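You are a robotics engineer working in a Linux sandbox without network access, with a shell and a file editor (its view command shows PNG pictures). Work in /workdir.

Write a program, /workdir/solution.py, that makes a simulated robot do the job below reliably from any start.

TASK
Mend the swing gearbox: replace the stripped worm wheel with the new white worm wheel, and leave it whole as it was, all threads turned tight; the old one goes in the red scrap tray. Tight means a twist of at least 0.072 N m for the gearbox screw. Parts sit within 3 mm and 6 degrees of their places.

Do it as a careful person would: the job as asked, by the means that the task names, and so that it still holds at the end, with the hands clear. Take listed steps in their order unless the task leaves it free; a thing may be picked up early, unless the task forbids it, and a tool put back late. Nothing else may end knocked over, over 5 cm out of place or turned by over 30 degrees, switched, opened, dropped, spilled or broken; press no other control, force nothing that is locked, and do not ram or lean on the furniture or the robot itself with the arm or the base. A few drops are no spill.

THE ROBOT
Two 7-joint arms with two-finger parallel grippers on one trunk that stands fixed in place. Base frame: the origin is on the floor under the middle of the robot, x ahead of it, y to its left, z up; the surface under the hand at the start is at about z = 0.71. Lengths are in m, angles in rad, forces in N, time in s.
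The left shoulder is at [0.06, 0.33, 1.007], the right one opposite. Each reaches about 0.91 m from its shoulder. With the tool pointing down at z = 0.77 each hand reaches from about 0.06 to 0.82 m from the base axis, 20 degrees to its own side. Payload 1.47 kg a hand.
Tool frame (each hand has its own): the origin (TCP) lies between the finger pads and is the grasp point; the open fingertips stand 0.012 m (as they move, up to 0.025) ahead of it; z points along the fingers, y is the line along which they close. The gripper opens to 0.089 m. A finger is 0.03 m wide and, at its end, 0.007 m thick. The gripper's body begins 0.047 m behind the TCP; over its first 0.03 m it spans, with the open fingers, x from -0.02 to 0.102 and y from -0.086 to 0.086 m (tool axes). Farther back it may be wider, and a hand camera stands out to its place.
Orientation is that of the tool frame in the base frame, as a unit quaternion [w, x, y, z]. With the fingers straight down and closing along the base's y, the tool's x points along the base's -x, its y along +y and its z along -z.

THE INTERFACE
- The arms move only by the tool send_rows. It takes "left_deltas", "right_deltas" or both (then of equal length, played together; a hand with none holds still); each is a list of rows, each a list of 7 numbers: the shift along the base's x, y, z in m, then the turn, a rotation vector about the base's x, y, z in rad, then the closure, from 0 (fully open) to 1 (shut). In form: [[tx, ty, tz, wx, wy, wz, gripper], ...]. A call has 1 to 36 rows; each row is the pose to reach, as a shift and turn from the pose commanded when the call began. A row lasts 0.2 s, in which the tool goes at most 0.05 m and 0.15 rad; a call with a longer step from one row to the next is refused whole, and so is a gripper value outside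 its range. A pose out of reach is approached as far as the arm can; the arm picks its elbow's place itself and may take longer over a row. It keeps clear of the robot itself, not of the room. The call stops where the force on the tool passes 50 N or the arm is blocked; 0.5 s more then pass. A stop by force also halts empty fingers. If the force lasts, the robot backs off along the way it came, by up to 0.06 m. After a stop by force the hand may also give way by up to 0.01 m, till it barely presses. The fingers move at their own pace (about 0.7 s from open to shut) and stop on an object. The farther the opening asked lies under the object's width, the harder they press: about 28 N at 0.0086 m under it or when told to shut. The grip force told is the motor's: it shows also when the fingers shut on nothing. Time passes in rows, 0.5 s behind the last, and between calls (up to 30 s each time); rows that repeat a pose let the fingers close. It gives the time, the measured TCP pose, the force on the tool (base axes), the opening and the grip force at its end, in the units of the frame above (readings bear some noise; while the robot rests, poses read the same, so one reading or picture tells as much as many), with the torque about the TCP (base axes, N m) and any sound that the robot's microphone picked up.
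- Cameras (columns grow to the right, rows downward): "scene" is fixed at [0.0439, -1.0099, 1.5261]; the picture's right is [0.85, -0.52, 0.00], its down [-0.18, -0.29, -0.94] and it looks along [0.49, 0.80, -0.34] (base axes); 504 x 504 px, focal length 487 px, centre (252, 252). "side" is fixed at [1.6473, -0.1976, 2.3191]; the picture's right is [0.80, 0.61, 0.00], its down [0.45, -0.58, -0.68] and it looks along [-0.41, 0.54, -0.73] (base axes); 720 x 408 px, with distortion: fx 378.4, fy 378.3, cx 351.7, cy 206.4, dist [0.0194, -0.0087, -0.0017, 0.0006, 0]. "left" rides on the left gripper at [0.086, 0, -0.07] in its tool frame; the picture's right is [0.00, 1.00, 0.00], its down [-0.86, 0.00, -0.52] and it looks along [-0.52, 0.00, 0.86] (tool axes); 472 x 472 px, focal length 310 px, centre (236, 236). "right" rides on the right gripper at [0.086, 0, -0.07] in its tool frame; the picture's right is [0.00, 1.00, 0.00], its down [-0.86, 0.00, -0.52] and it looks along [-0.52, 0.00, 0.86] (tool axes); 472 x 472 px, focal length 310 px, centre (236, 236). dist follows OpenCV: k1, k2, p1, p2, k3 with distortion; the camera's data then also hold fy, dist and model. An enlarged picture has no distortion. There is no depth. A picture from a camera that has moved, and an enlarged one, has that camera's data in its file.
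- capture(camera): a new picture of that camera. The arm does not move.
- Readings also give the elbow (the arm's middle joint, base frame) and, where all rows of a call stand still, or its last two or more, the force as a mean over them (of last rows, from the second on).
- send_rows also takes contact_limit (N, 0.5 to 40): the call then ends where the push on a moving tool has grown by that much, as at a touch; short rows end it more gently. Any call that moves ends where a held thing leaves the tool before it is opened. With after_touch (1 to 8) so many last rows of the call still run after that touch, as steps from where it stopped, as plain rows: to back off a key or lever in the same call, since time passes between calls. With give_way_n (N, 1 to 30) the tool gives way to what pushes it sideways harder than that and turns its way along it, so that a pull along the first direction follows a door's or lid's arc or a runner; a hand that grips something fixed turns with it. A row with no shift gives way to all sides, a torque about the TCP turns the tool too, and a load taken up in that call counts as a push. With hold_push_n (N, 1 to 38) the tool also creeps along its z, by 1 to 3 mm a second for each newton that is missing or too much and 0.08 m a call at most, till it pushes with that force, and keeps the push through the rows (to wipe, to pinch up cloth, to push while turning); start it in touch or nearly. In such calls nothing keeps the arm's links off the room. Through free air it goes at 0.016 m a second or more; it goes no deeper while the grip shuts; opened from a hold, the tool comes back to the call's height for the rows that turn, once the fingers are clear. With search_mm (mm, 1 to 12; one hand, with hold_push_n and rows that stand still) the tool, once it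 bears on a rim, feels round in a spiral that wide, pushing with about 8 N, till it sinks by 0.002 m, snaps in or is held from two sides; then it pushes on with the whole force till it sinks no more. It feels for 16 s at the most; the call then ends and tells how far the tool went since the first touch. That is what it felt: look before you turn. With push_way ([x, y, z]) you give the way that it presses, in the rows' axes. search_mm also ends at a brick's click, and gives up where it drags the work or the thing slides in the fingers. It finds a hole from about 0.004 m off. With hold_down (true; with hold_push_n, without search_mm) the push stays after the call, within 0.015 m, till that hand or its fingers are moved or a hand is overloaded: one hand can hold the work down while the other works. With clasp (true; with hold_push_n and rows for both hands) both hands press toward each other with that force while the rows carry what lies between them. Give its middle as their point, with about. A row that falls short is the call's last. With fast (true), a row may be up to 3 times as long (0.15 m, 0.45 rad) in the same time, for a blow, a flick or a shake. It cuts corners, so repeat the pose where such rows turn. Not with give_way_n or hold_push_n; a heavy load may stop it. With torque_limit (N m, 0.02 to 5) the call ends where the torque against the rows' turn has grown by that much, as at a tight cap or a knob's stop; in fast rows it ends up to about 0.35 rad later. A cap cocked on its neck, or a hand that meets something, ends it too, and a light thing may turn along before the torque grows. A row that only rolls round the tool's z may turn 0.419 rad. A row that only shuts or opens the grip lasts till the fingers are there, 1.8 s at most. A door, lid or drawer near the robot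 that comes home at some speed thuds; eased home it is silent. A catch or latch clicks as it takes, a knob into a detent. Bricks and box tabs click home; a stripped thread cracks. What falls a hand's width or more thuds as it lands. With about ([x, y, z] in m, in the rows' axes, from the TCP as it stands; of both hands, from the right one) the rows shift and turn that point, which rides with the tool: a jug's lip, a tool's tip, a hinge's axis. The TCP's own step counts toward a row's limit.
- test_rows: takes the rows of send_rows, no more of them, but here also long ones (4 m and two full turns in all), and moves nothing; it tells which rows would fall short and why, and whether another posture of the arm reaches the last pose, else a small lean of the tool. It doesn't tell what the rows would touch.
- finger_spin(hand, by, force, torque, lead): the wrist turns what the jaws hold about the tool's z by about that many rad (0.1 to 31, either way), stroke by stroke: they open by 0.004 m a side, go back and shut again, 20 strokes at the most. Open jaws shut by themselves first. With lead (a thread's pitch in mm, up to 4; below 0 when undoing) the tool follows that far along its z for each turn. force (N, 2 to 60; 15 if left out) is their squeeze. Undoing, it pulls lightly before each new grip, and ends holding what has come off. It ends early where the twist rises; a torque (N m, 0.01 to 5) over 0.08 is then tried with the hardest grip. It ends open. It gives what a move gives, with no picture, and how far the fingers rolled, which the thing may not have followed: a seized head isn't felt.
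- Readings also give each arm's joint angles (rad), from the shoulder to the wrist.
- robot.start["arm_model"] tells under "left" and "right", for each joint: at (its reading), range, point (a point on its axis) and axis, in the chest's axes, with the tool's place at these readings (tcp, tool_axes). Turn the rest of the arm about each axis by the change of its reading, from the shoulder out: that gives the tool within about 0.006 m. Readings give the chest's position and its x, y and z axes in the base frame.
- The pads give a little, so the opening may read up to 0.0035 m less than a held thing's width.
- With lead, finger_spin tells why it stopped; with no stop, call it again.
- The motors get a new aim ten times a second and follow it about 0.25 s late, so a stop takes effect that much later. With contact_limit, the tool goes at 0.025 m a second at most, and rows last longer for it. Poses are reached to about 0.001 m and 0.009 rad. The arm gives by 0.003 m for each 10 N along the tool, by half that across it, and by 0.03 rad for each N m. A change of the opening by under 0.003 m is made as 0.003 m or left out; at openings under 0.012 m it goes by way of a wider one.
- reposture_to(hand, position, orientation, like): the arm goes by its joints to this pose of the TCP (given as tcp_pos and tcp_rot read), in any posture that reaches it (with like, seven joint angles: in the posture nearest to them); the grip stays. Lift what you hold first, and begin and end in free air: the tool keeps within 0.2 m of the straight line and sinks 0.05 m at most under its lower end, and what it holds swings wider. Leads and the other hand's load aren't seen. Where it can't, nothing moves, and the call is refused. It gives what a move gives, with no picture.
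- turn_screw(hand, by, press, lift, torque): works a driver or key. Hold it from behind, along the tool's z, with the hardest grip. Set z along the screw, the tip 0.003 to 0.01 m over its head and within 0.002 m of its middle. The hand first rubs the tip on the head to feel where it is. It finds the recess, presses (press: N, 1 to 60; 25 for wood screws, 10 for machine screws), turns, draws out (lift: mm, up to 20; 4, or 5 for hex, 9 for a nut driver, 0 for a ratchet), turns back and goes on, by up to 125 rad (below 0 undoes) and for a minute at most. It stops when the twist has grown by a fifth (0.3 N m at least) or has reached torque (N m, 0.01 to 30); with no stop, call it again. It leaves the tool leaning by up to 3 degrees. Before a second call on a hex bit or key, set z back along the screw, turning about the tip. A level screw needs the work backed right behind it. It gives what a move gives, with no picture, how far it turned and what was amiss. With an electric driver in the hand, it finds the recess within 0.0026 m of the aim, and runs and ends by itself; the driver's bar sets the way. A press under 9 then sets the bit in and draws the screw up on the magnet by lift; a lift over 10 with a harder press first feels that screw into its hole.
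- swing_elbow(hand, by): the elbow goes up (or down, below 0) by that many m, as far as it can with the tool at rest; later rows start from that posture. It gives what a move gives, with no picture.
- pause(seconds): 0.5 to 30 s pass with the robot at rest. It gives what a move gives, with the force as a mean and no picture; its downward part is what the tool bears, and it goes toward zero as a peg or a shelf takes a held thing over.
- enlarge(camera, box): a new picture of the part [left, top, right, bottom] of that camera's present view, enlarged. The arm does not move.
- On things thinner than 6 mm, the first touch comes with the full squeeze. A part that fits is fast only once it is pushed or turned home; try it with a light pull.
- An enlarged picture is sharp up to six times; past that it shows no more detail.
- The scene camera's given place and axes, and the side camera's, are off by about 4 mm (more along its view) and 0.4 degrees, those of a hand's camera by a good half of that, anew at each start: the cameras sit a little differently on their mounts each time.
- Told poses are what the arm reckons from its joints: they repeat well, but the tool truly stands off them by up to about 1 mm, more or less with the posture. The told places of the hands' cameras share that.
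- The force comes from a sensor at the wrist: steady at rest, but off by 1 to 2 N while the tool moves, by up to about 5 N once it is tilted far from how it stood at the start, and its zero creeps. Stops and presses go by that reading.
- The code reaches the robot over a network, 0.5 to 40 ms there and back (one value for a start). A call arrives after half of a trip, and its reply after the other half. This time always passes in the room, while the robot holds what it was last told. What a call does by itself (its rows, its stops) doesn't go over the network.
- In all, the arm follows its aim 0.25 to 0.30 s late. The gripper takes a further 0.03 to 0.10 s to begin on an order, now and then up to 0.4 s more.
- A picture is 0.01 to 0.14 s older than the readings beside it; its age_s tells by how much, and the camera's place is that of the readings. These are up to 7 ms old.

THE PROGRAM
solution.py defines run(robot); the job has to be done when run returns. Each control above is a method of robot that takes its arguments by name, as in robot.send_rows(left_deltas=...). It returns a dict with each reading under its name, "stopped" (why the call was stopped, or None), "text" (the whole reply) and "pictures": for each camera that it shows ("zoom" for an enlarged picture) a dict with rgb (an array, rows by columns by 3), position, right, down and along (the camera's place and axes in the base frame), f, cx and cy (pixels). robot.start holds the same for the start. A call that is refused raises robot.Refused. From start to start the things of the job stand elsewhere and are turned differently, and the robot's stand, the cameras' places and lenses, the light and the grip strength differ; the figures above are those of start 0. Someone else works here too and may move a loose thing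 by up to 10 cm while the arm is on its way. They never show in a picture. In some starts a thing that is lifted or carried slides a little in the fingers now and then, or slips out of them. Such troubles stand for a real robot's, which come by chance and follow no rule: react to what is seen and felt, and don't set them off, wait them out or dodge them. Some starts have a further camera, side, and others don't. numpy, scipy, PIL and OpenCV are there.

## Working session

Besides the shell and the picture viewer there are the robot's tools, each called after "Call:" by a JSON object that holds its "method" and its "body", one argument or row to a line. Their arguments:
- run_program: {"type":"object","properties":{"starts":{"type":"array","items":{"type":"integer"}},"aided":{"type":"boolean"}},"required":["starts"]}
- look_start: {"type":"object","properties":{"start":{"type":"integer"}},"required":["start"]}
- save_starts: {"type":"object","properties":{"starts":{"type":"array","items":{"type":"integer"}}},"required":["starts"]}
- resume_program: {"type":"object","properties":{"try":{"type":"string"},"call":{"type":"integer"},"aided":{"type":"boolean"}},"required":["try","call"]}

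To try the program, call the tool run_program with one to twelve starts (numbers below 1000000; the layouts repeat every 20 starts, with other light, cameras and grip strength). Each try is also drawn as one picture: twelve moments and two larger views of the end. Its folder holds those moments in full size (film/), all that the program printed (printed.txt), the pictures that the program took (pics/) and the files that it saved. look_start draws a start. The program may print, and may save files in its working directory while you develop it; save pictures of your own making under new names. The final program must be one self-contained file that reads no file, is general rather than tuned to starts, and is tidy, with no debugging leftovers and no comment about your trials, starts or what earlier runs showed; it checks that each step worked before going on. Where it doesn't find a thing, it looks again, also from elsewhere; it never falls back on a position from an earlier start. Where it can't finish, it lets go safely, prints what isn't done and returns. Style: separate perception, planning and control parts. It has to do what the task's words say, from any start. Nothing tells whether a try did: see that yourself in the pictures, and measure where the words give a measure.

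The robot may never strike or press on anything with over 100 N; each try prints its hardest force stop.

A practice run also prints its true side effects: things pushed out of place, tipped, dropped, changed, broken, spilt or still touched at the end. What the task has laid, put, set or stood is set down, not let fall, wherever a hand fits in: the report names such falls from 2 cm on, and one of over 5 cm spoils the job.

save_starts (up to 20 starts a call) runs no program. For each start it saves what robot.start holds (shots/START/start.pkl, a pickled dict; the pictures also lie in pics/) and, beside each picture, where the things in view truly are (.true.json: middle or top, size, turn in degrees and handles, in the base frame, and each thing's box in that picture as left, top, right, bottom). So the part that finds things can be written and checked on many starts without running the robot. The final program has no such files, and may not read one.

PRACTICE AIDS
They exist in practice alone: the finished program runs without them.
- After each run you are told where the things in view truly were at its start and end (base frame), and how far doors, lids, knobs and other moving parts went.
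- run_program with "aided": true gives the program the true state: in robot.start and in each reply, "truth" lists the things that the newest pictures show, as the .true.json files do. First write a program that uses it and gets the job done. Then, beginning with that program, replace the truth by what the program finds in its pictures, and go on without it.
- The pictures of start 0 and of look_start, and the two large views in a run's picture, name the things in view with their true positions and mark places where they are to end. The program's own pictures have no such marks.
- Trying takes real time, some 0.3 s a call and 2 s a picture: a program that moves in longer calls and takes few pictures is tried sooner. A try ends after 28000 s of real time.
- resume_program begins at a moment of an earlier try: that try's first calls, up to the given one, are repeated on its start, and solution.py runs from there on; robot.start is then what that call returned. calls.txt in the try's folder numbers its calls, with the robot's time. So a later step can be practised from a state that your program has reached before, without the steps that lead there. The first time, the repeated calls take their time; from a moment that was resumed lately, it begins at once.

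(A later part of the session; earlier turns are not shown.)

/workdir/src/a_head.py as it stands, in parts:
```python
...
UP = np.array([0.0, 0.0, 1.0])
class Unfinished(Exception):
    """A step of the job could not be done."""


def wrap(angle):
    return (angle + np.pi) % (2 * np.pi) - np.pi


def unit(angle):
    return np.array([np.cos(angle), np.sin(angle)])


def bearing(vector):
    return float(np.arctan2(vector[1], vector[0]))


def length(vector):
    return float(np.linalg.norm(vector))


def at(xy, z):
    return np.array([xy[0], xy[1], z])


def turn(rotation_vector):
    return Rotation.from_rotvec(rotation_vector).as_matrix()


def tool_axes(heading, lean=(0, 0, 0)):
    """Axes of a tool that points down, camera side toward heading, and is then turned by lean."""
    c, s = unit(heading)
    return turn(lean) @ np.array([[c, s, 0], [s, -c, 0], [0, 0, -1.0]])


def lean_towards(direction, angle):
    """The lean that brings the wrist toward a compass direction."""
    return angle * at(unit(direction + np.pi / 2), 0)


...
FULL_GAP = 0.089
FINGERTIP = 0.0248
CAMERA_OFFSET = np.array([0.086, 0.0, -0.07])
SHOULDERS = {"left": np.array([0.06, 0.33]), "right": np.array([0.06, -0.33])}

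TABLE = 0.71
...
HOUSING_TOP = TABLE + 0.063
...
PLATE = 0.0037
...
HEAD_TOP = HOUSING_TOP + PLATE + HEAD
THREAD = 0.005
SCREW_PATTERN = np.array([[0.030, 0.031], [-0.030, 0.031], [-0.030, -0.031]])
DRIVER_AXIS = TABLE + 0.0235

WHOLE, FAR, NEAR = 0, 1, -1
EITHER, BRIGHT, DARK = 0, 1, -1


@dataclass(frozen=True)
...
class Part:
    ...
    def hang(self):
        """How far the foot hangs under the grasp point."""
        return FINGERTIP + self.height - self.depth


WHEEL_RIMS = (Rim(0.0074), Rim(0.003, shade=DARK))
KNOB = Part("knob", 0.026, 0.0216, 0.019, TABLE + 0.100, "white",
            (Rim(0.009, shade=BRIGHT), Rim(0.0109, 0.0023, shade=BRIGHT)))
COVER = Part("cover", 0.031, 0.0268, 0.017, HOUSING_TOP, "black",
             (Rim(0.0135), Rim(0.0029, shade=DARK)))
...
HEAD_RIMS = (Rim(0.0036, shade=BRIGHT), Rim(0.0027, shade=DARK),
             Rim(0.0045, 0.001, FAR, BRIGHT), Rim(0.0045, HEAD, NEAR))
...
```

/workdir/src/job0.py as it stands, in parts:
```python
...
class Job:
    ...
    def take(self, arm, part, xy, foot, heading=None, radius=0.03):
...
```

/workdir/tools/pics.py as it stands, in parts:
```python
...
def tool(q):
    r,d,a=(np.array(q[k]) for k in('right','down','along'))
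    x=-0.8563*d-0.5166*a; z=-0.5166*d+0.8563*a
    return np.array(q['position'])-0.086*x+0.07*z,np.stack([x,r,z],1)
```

```bash
cd /workdir; cat > src/b_sight.py <<'E'

# ---------------------------------------------------------------------------------------------
# Perception
# ---------------------------------------------------------------------------------------------

class Camera:
    """What is learnt about one camera: its colour gains, and its mounting error in its own axes."""

    def __init__(self, picture):
        pixels = picture["rgb"].reshape(-1, 3).astype(float)
        pixels = pixels[(pixels[:, 1] > 35) & (pixels.max(axis=1) < 245)]
        grey = np.median(pixels / pixels[:, 1:2], axis=0) * np.median(pixels[:, 1])
        self.gains = np.float32(0.35 / grey)
        self.mount = np.zeros(6)

    def view(self, picture):
        return View(picture, self.gains, self.mount)

    def calibrate(self, sightings):
        """Fit the mounting error to views of the seated screws, given as (view, pattern) pairs."""
        def misfit(guess):
            mount, true_places = guess[:6], screw_places(guess[6:8], guess[8])
            errors = [mount[:3] / 0.002, mount[3:] / 0.004]
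            for view, pattern in sightings:
                mended = View(view.picture, self.gains, mount)
                for seen, true in zip(pattern.places, true_places):
                    errors.append((mended.ground(view.pixel(at(seen, HEAD_TOP)), HEAD_TOP) - true) / 0.0003)
            return np.concatenate(errors)

        first = sightings[0][1]
        self.mount = least_squares(misfit, [*self.mount, *first.centre, first.axis], x_scale=0.001).x[:6]


class View:
    """A picture together with the place and the axes of the camera that took it."""

    def __init__(self, picture, gains, mount):
        told = np.array([picture["right"], picture["down"], picture["along"]]).T
        self.picture = picture
        self.image = picture["rgb"].astype(np.float32) * gains
        self.eye = np.array(picture["position"]) + told @ mount[:3]
        self.axes = told @ turn(mount[3:])
        self.focal = picture["f"]
        self.middle = np.array([picture["cx"], picture["cy"]]) - 0.5

    def pixel(self, points):
        seen = (points - self.eye) @ self.axes
        return self.middle + self.focal * seen[..., :2] / np.maximum(seen[..., 2:], 1e-6)

    def ray(self, pixel):
        return self.axes @ np.append((np.asarray(pixel) - self.middle) / self.focal, 1)

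    def ground(self, pixel, z):
        ray = self.ray(pixel)
        return (self.eye + ray * (z - self.eye[2]) / ray[2])[:2]

    def grain(self, point):
        """The size of one pixel at a point."""
        return length(point - self.eye) / self.focal

    def from_above(self, grid, z):
        """The picture laid on a level plane, and which cells of the grid it covers."""
        levels = np.full((grid.count, grid.count), z)
        pixels = self.pixel(np.dstack([grid.places, levels])).astype(np.float32)
        image = cv2.remap(self.image, pixels, None, cv2.INTER_LINEAR, borderMode=cv2.BORDER_REPLICATE)
        return image, ((pixels >= 0) & (pixels <= np.array(self.image.shape[1::-1]) - 1)).all(axis=2)


class Grid:
    """A square of cells around a centre; rows run along x and columns along y."""

    def __init__(self, centre, half, step):
        self.centre, self.step = np.asarray(centre)[:2], step
        self.count = 2 * int(half / step) + 1
        self.corner = self.centre - step * (self.count // 2)
        self.places = self.corner + step * np.moveaxis(np.indices((self.count, self.count)), 0, -1)

    def cell(self, xy):
        cell = np.rint((xy - self.corner) / self.step).astype(int).clip(0, self.count - 1)
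        return cell[..., 0], cell[..., 1]

    def distances(self, xy):
        return np.linalg.norm(self.places - xy, axis=2)

    def peak(self, scores, near, within):
        """The best place within a distance of a point, and its score."""
        allowed = np.where(self.distances(near) <= within, scores, -np.inf)
        cell = np.unravel_index(np.argmax(allowed), allowed.shape)
        return self.places[cell], float(allowed[cell])


def blur(image, sigma):
    return cv2.GaussianBlur(np.float32(image), (0, 0), sigma)


def correlate(field, kernel):
    """The real part of the correlation of a complex field with a complex kernel."""
    return sum(cv2.filter2D(np.float32(take(field)), -1, np.float32(take(kernel)),
                            borderType=cv2.BORDER_CONSTANT) for take in (np.real, np.imag))


def colour_mask(image, colour):
    """Which pixels of a balanced image have a colour."""
    red, green, blue = np.moveaxis(blur(image, 1), -1, 0)
    warmth = (red - blue) / (red + blue + 0.03)
    redness = (red - green) / (red + green + 0.03)
    return {
        "white": (np.abs(warmth) < 0.18) & (green > 0.48),
        "grey": np.abs(warmth) < 0.14,
        "yellow": (warmth > 0.14) & (redness < 0.6 * warmth),
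        "red": (redness > 0.25) & (redness > 0.8 * warmth),
        "blue": warmth < -0.17,
    }[colour]


def rim_scores(view, grid, rims, top):
    """For each cell, how well the picture's edges follow the rims of a thing that stands there.

    Edges count by their direction and by their strength against what is around them, so that a
    clear outline scores above 1 in any light.
    """
    away = bearing(grid.centre - view.eye[:2])
    total = 0
    for rim in rims:
        image, covered = view.from_above(grid, top - rim.drop)
        along_x, along_y = np.gradient(blur(image, 1.2), axis=(0, 1))
        slope = (along_x + 1j * along_y) * covered[..., None]
        energy = np.mean(np.abs(slope) ** 2, axis=2)
        contrast = blur(energy, 2.5) + 3 * np.median(energy[covered] if covered.any() else 0) + 2e-6
        cells = rim.radius / grid.step
        rows, columns = np.mgrid[-int(cells) - 3:int(cells) + 4, -int(cells) - 3:int(cells) + 4]
        angle = np.arctan2(columns, rows)
        ring = np.exp(-(np.hypot(rows, columns) - cells) ** 2) * (rim.arc * np.cos(angle - away) >= 0)
        ring /= ring.sum()
        if rim.shade == EITHER:
            total += correlate(np.mean(slope ** 2, axis=2) / contrast, ring * np.exp(2j * angle))
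        else:
            field = np.mean(slope * np.abs(slope), axis=2) / contrast
            total += correlate(field, -rim.shade * ring * np.exp(1j * angle))
    return total / len(rims)


def find_part(view, part, near, within, count=1, by_colour=True):
    """The likeliest places of an upright part's top around a point, as (place, score) pairs."""
    grid = Grid(near, within + part.width / 2 + 0.003, max(0.8 * view.grain(near), 0.00018))
    scores = rim_scores(view, grid, part.rims, near[2])
    if by_colour:
        tinted = colour_mask(view.from_above(grid, near[2])[0], part.colour)
        scores = scores * np.minimum(1, 1.6 * blur(tinted, part.width / 4 / grid.step))
    found = []
    for _ in range(count):
        xy, score = grid.peak(scores, near[:2], within)
        found.append((at(xy, near[2]), score))
        scores = np.where(grid.distances(xy) < part.width, 0, scores)
    return found


def crossing(sightings):
    """The point nearest to the lines of sight, given as (view, a point on the line) pairs."""
    across = [np.eye(3) - np.outer(point - view.eye, point - view.eye) / length(point - view.eye) ** 2
              for view, point in sightings]
    return np.linalg.solve(sum(across), sum(a @ view.eye for a, (view, _) in zip(across, sightings)))


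def screw_places(centre, axis):
    return centre + SCREW_PATTERN @ np.array([unit(axis), unit(axis + np.pi / 2)])


@dataclass
class Pattern:
    """The three screws or screw holes as seen; axis points from the spindle to the motor."""
    centre: np.ndarray
    axis: float
    places: np.ndarray
    scores: np.ndarray

    @property
    def count(self):
        return int(np.sum(self.scores > 0.6))


def find_pattern(view, rims, near, within, axis=None):
    """The pattern of screws or holes around a point, turned about like axis if that is given."""
    grid = Grid(near, within + 0.052, max(0.8 * view.grain(near), 0.00025))
    scores = rim_scores(view, grid, rims, near[2])
    play = 0.0008 + grid.step
    spread = cv2.dilate(np.sqrt(scores.clip(0, 1)), np.ones((2 * int(play / grid.step) + 1,) * 2))
    centres = Grid(near, within, play).places.reshape(-1, 1, 2)
    angles = np.arange(-np.pi, np.pi, 0.02) if axis is None else axis + np.arange(-0.7, 0.7, 0.02)
    fits = np.array([spread[grid.cell(screw_places(centres, angle))].sum(axis=1) for angle in angles])
    best_angle, best_centre = np.unravel_index(np.argmax(fits), fits.shape)
    guesses = screw_places(centres[best_centre], angles[best_angle])
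    places, marks = map(np.array, zip(*(grid.peak(scores, guess, 2 * play) for guess in guesses)))
    weights = 1000 * marks.clip(0.05, 1)[:, None] ** 2
    pose = least_squares(lambda p: ((screw_places(p[:2], p[2]) - places) * weights).ravel(),
                         [*centres[best_centre, 0], angles[best_angle]]).x
    return Pattern(pose[:2], pose[2], places, marks)


def find_head(view, near, within):
    """The place of a seated screw's head around a point, and its score."""
    grid = Grid(near, within + 0.008, 0.00025)
    return grid.peak(rim_scores(view, grid, HEAD_RIMS, HEAD_TOP), near, within)


def patches(view, grid, z, colour, smallest, largest):
    """The places (n by 2) of each patch of a colour whose area lies between two bounds."""
    image, covered = view.from_above(grid, z)
    mask = np.uint8(colour_mask(image, colour) & covered)
    count, labels = cv2.connectedComponents(cv2.morphologyEx(mask, cv2.MORPH_CLOSE, np.ones((7, 7))))
    areas = np.bincount(labels.ravel()) * grid.step ** 2
    return [grid.places[labels == k] for k in range(1, count) if smallest < areas[k] < largest]


def find_tray(view, near, within):
    """The middle of the red tray, or None."""
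    for patch in patches(view, Grid(near, within + 0.08, 0.0015), TABLE + 0.02, "red", 0.007, 0.02):
        middle, sides, _ = cv2.minAreaRect(np.float32(patch))
        if 0.095 < min(sides) and max(sides) < 0.135:
            return np.array(middle)
    return None


@dataclass
class Driver:
    """The screwdriver as it lies: the end of its handle, and the direction to its tip."""
    butt: np.ndarray
    direction: float


def find_driver(view, near, within):
    """The screwdriver, known by the two blue ends of its handle, or None."""
    blue = patches(view, Grid(near, within + 0.1, 0.0007), DRIVER_AXIS + 0.004, "blue", 1.5e-4, 1e-3)
    for neck in blue:
        for cap in blue:
            span = neck.mean(axis=0) - cap.mean(axis=0)
            if not 0.068 < length(span) < 0.092:
                continue
            axes = np.array([unit(bearing(span)), unit(bearing(span) + np.pi / 2)])
            (neck_low, neck_high), (cap_low, cap_high) = (
                np.percentile(patch @ axes.T, [1, 99], axis=0) for patch in (neck, cap))
            if neck_high[0] - neck_low[0] > cap_high[0] - cap_low[0]:
                butt = np.array([cap_low[0], (cap_low[1] + cap_high[1]) / 2]) @ axes
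                return Driver(butt, bearing((neck_low + neck_high) / 2 @ axes - butt))
    return None


def find_tip(view):
    """The pixel of the driver's tip, whose shaft rises from the picture's foot before the board."""
    steel = np.uint8(~colour_mask(view.image, "yellow"))
    count, labels, boxes, _ = cv2.connectedComponentsWithStats(
        cv2.morphologyEx(steel, cv2.MORPH_OPEN, np.ones((3, 3))))
    rows, columns = steel.shape
    for k in range(1, count):
        left, top, width, height, _ = boxes[k]
        if top > 0 and top + height == rows and height > rows / 6 and rows / 14 < width < columns / 3:
            shaft = np.nonzero(labels[top:top + width] == k)[1]
            return np.array([shaft.mean(), top])
    return None


def clutter(view, grid):
    """For each cell, 1 where the bench shows colour or edges, 0 where it is bare, between if unseen."""
    image, covered = view.from_above(grid, TABLE)
    edges = np.hypot(*np.gradient(np.log(blur(image.mean(axis=2), 0.7) + 0.05))) > 0.08
    return np.where(covered, edges | ~colour_mask(image, "grey"), 0.15)

E
python - <<'E'
s=open('/workdir/src/a_head.py').read()
s=s.replace('HOUSING_TOP, "black"','HOUSING_TOP, "grey"').replace('"brass"','"yellow"')
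s=s.replace("CAMERA_OFFSET = np.array([0.086, 0.0, -0.07])\n","")
s=s.replace("THREAD = 0.005\n","THREAD = 0.005\nSCREW_LENGTH = 0.015\n")
s=s.replace("DRIVER_AXIS = TABLE + 0.0235\n","DRIVER_AXIS = TABLE + 0.0235\nDRIVER_SLOPE = np.radians(3.4)\nHANDLE_WIDTH = 0.0335\nNECK_WIDTH = 0.0274\nDRIVER_REACH = 0.176\n")
s=s.replace('''        return FINGERTIP + self.height - self.depth
''','''        return FINGERTIP + self.height - self.depth

    @property
    def open_gap(self):
        return self.width + 0.016
''')
s=s.replace('''    """A step of the job could not be done."""
''','''    """A step of the job could not be done."""


class Slipped(Unfinished):
    """What the hand was to hold is not, or no longer, between its fingers."""
''')
open('/workdir/src/a_head.py','w').write(s)
E
cat > src/c_plan.py <<'E'

# ---------------------------------------------------------------------------------------------
# Planning
# ---------------------------------------------------------------------------------------------

ROLL_RANGE = 2.6
HOVER = 0.08
CRUISE = TABLE + 0.2
LOOKOUT = TABLE + 0.32
RESTS = {"left": np.array([0.33, 0.45, 1.0]), "right": np.array([0.33, -0.42, 1.0])}
WORK_AREAS = {"left": np.array([0.55, 0.15]), "right": np.array([0.52, -0.17])}
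HANDOVER = np.array([0.40, -0.08, 1.0])


def azimuth(side, xy):
    return bearing(np.asarray(xy)[:2] - SHOULDERS[side])


def stretch(side, xy):
    return np.linalg.norm(np.asarray(xy)[..., :2] - SHOULDERS[side], axis=-1)


def reach(z):
    """How far from its shoulder a hand that points down gets at a height."""
    return np.sqrt(0.715 ** 2 - (z - 0.746) ** 2)


def nearest_heading(side, xy, wish):
    """The heading nearest to a wish that the wrist can take at a place."""
    return azimuth(side, xy) + np.clip(wrap(wish - azimuth(side, xy)), -ROLL_RANGE, ROLL_RANGE)


def within_reach(side, xy, z):
    """The place nearest to xy that the hand can take at a height."""
    distance = np.clip(stretch(side, xy), 0.28, reach(z) - 0.005)
    return at(SHOULDERS[side] + distance * unit(azimuth(side, xy)), z)


def lookouts(side, near):
    """High poses from which to search around a place, the most promising first."""
    ahead = azimuth(side, near)
    for shift, wish in (([0, 0], np.pi), ([0, 0], ahead + 1.3), ([0, 0], ahead - 1.3),
                        ([0, 0.15], np.pi), ([0, -0.15], np.pi), ([-0.12, 0], ahead)):
        place = within_reach(side, near + shift + 0.04 * unit(wish), LOOKOUT)
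        yield place, nearest_heading(side, place, wish)


def work_heading(gearbox):
    """A heading square to the cover's edges with the camera on the side away from the shoulder."""
    wish = azimuth("right", gearbox.centre) + 0.75
    return wish + wrap(4 * (gearbox.axis - wish)) / 4


def inspection_place(centre, heading):
    """Where the hand stands for its camera to look almost straight down on the gearbox."""
    return within_reach("right", centre - 0.048 * unit(heading), CRUISE + 0.005)


def parking_spot(grid, clutter_map, gearbox, driver, taken, room, sides):
    """A bare spot of the bench in front of the work, near the gearbox and in reach of the sides.

    taken lists (place, room) for the spots given out before.
    """
    def motor_distance(places):
        offset = places - gearbox.centre
        along = np.clip(offset @ unit(gearbox.axis), 0, 0.11)
        return np.linalg.norm(offset - along[..., None] * unit(gearbox.axis), axis=-1)

    size = 2 * int((room + 0.025) / grid.step) + 1
    cost = grid.distances(gearbox.centre) + 2 * cv2.blur(np.float32(clutter_map), (size, size))
    ahead = grid.places[..., 0] - driver.butt[0]
    allowed = (ahead > -0.22) & (ahead < 0.04) & (grid.places[..., 0] > 0.22)
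    allowed &= motor_distance(grid.places) > 0.135
    allowed &= motor_distance(grid.places + 0.1 * unit(work_heading(gearbox))) > 0.07
    for side in sides:
        allowed &= (stretch(side, grid.places) > 0.3) & (stretch(side, grid.places) < 0.66)
    for place, other_room in taken:
        allowed &= grid.distances(place) > room + other_room + 0.035
    if not allowed.any():
        raise Unfinished("there is no room on the bench to put the parts down")
    return grid.places[allowed][np.argmin(cost[allowed])]


@dataclass
class HoldDown:
    """A way for the left hand to press on the cover from one side, with its fingers shut."""
    side: float
    heading: float
    lean: np.ndarray
    press: np.ndarray

    def backed_off(self, outward, upward):
        return self.press + at(outward * unit(self.side), upward)


def hold_downs(gearbox):
    """Ways to hold the gearbox down that pass by the motor's body, the handiest first."""
    for offset in np.radians([35, 50, 25, 70, 90, -55, -70, 110, -90]):
        side = gearbox.axis % (2 * np.pi) + offset
        lean = lean_towards(side, np.radians(60))
        for roll in (np.pi / 2, -np.pi / 2):
            heading = nearest_heading("left", gearbox.centre, side + roll)
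            fingertip = at(gearbox.centre + 0.028 * unit(side), HOUSING_TOP + PLATE + 0.006)
            if abs(wrap(heading - side - roll)) < 0.2:
                yield HoldDown(side, heading, lean, fingertip - FINGERTIP * tool_axes(heading, lean)[:, 2])


def driver_pose(tip_goal, tip, heading):
    """The place and the lean that bring the driver's tip (tool axes) to a goal, upright if in reach."""
    short = stretch("right", tip_goal) - (reach(tip_goal[2] + tip[2]) - 0.003)
    lean = lean_towards(azimuth("right", tip_goal) + np.pi, max(0, short) / 0.43)
    return tip_goal - tool_axes(heading, lean) @ tip, lean


def crosswise_pose():
    """The place and the lean at which the right hand holds the driver upright by its side."""
    lean = np.array([np.pi / 2 - DRIVER_SLOPE, 0, 0])
    return HANDOVER + 0.068 * UP + turn(lean) @ (0.0125 * UP), lean

E
cat > src/d_control.py <<'E'

# ---------------------------------------------------------------------------------------------
# Control
# ---------------------------------------------------------------------------------------------

class Arm:
    """One arm with its gripper and camera.

    Its commanded pose is kept as a place (aim), a heading, a lean and the gap of the fingers.
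    """

    def __init__(self, robot, side):
        self.robot, self.side = robot, side
        self.camera = Camera(robot.start["pictures"][side])
        self.read(robot.start)
        self.gap = min(self.opening + 0.0005, FULL_GAP)
        self.heading = 0.0
        self.sync()

    def read(self, reply):
        self.reply = reply
        w, x, y, z = reply[self.side + "_tcp_rot"]
        self.place = np.array(reply[self.side + "_tcp_pos"])
        self.axes = Rotation.from_quat([x, y, z, w]).as_matrix()
        self.force = np.array(reply.get(self.side + "_mean force", reply[self.side + "_ft_force"]))
        self.twist = reply[self.side + "_torque"][2]
        self.opening = reply[self.side + "_opening"]
        self.roll = reply[self.side + "_joint angles"][6]

    def measured_turn(self):
        """The heading and the lean as read; the wrist's roll tells which way round the heading is."""
        pivot = np.cross(-UP, self.axes[:, 2])
        lean = pivot / max(length(pivot), 1e-9) * np.arctan2(length(pivot), -self.axes[2, 2])
        near = self.heading
        if length(lean) < 0.3:
            near = azimuth(self.side, self.place) + (self.roll if self.side == "left" else -self.roll)
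        return near + wrap(bearing((turn(-lean) @ self.axes)[:, 0]) - near), lean

    def sync(self):
        self.aim = self.place.copy()
        self.heading, self.lean = self.measured_turn()

    def correct_drift(self):
        """Rows count from the commanded pose, so let the readings mend the reckoning of it."""
        heading, lean = self.measured_turn()
        if length(self.force) < 3.5:
            self.aim = self.aim + 0.3 * (self.place - self.aim)
            self.heading += 0.3 * wrap(heading - self.heading)
            self.lean = self.lean + 0.3 * (lean - self.lean)

    def pose(self, place=None, heading=None, lean=None, gap=None):
        """A pose that is like the commanded one wherever nothing else is given."""
        return (self.aim.copy() if place is None else np.array(place, float),
                self.heading if heading is None else heading,
                self.lean.copy() if lean is None else np.array(lean, float),
                self.gap if gap is None else gap)

    def interpolate(self, route, step):
        """Cut a route into poses that lie one row apart."""
        last, poses = self.pose()[:3], []
        for place, heading, lean, gap in route:
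            shift, roll, tilt = length(place - last[0]), abs(heading - last[1]), length(lean - last[2])
            only_rolls = shift < 0.003 and tilt < 0.01 and length(lean) < 0.01
            count = int(np.ceil(max(1, shift / step, (tilt + roll) / (0.41 if only_rolls else 0.14))))
            for k in range(1, count + 1):
                poses.append((*(a + (b - a) * k / count for a, b in zip(last, (place, heading, lean))), gap))
            last = (place, heading, lean)
        return poses

    def rows(self, poses):
        """Poses as the robot takes them, with each turn continuing the one before."""
        origin, spin, rows = tool_axes(self.heading, self.lean), np.zeros(3), []
        for place, heading, lean, gap in poses:
            short = Rotation.from_matrix(tool_axes(heading, lean) @ origin.T).as_rotvec()
            long = short * (1 - 2 * np.pi / max(length(short), 1e-9))
            spin = short if length(short - spin) < length(long - spin) else long
            rows.append([float(v) for v in (*(place - self.aim), *spin, np.clip(1 - gap / FULL_GAP, 0, 1))])
        return {self.side + "_deltas": rows}

    def can_follow(self, route):
        return "short" not in self.robot.test_rows(**self.rows(route))["text"]

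    def follow(self, route, step=0.04, **options):
        """Go along a route; returns why the robot stopped early, if it did."""
        poses = self.interpolate(route, step)
        for first in range(0, len(poses), 36):
            batch = poses[first:first + 36]
            self.read(self.robot.send_rows(**self.rows(batch), **options))
            self.aim, self.heading, self.lean, self.gap = batch[-1]
            stopped = self.reply["stopped"]
            if stopped or "hold_push_n" in options:
                self.sync()
                if not options and "left the tool" not in stopped:
                    raise Unfinished(f"the {self.side} arm was {stopped}")
                return stopped
            if "out of reach" in self.reply["text"]:
                self.sync()
                if length(self.aim - batch[-1][0]) > 0.004:
                    raise Unfinished(f"the {self.side} arm does not reach {batch[-1][0].round(3)}")
            else:
                self.correct_drift()
        return None

    def move(self, place=None, heading=None, lean=None, gap=None, dwell=0, step=0.04, **options):
        return self.follow([self.pose(place, heading, lean, gap)] * (1 + dwell), step, **options)

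    def rise(self, z, step=0.04):
        self.move(at(self.aim, max(z, self.aim[2])), step=step)

    def grip(self, gap):
        self.move(gap=gap, dwell=2)

    def touch(self, goal, force):
        """Go straight toward a goal till the hand is pushed back; tells whether it was."""
        start, heading, lean, _ = self.pose()
        stopped = self.move(goal, contact_limit=force)
        if stopped and "on the row's line" in stopped:
            way = (goal - start) / length(goal - start)
            self.aim = start + way * ((self.place - start) @ way)
            self.heading, self.lean = heading, lean
        return bool(stopped)

    def travel(self, place, heading, height=CRUISE, gap=None):
        """Go up to a height, across, and down to a pose with the fingers pointing down."""
        upright = np.zeros(3)
        start, over = at(self.aim, max(height, self.aim[2])), at(place, max(height, place[2]))
        route = [self.pose(start, lean=upright)]
        meanwhile = 0.14 * length(over - start) / 0.04
        partway = heading - np.clip(heading - self.heading, -meanwhile, meanwhile)
        if abs(partway - self.heading) > 0.3:
            route.append(self.pose(start, partway, upright, gap))
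        route += [self.pose(over, heading, upright, gap), self.pose(place, heading, upright, gap)]
        return self.follow(route)

    def rest(self):
        place = RESTS[self.side]
        self.travel(place, nearest_heading(self.side, place, self.heading))

    def holds(self, width):
        return abs(self.opening - width) < 0.0025

    def turn_screw(self, **options):
        self.read(self.robot.turn_screw(hand=self.side, **options))
        self.sync()
        return self.reply["stopped"] or ""

    def look(self, point=None, radius=None):
        """A view from the hand's camera, enlarged around a point if one is given."""
        if point is None:
            return self.camera.view(self.robot.capture(camera=self.side)["pictures"][self.side])
        told = self.robot.start["pictures"][self.side]
        seen = CAMERA_AXES @ ((point - self.place) @ self.axes - CAMERA_PLACE)
        half = int(np.clip(told["f"] * radius / seen[2], 40, told["cx"]))
        column, row = np.clip(told["cx"] + told["f"] * seen[:2] / seen[2], half, 2 * told["cx"] - half)
        box = [int(column) - half, int(row) - half, int(column) + half, int(row) + half]
        return self.camera.view(self.robot.enlarge(camera=self.side, box=box)["pictures"]["zoom"])

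E
python - <<'E'
s=open('/workdir/src/a_head.py').read()
s=s.replace("FINGERTIP = 0.0248\n","FINGERTIP = 0.0248\nCAMERA_PLACE = np.array([0.086, 0.0, -0.07])\nCAMERA_AXES = np.array([[0, 1, 0], [-0.856, 0, -0.517], [-0.517, 0, 0.856]])\n")
open('/workdir/src/a_head.py','w').write(s)
E
grep -h -o "stopped in row [0-9]* ([a-z]* hand): .*" runs/0*/printed.txt runs/01*/log.txt | sed -E 's/[0-9.]+/N/g' | cut -c1-230 | sort | uniq -c | sort -rn | head -14
```

```text
     35 stopped in row N (right hand): touch
      9 stopped in row N (left hand): the arm was blocked (arm near the robot's body); the commanded pose is now the measured one
      8 stopped in row N (right hand): the force on the tool changed by as much as was asked; the commanded pose now lies on the row's line, as far along as the tool got stopped in row N (right hand): the force on the tool changed by as m
      5 stopped in row N (right hand): the torque grew by the amount asked; the commanded pose is now the measured one
      5 stopped in row N (right hand): it sank and bears again, or is held from two sides; the commanded pose is now the measured one
      4 stopped in row N (right hand): the torque grew by the amount asked; the commanded pose is now the measured one stopped in row N (right hand): the torque grew by the amount asked; the commanded pose is now the measured one
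      3 stopped in row N (left hand): touch
      2 stopped in row N (right hand): the held thing left the tool; the commanded pose is now the measured one stopped in row N (right hand): the held thing left the tool; the commanded pose is now the measured one
      2 stopped in row N (right hand): the held thing left the tool; the commanded pose is now the measured one
      1 stopped in row N (right hand): the force on the tool passed its limit at N N (the readings are from after the stop); the commanded pose is now the measured one
      1 stopped in row N (left hand): the force on the tool passed its limit at N N (the readings are from after the stop) (hand on the other arm); the commanded pose is now the measured one
      1 stopped in row N (left hand): the arm was blocked (forearm on the robot's body); the commanded pose is now the measured one
```

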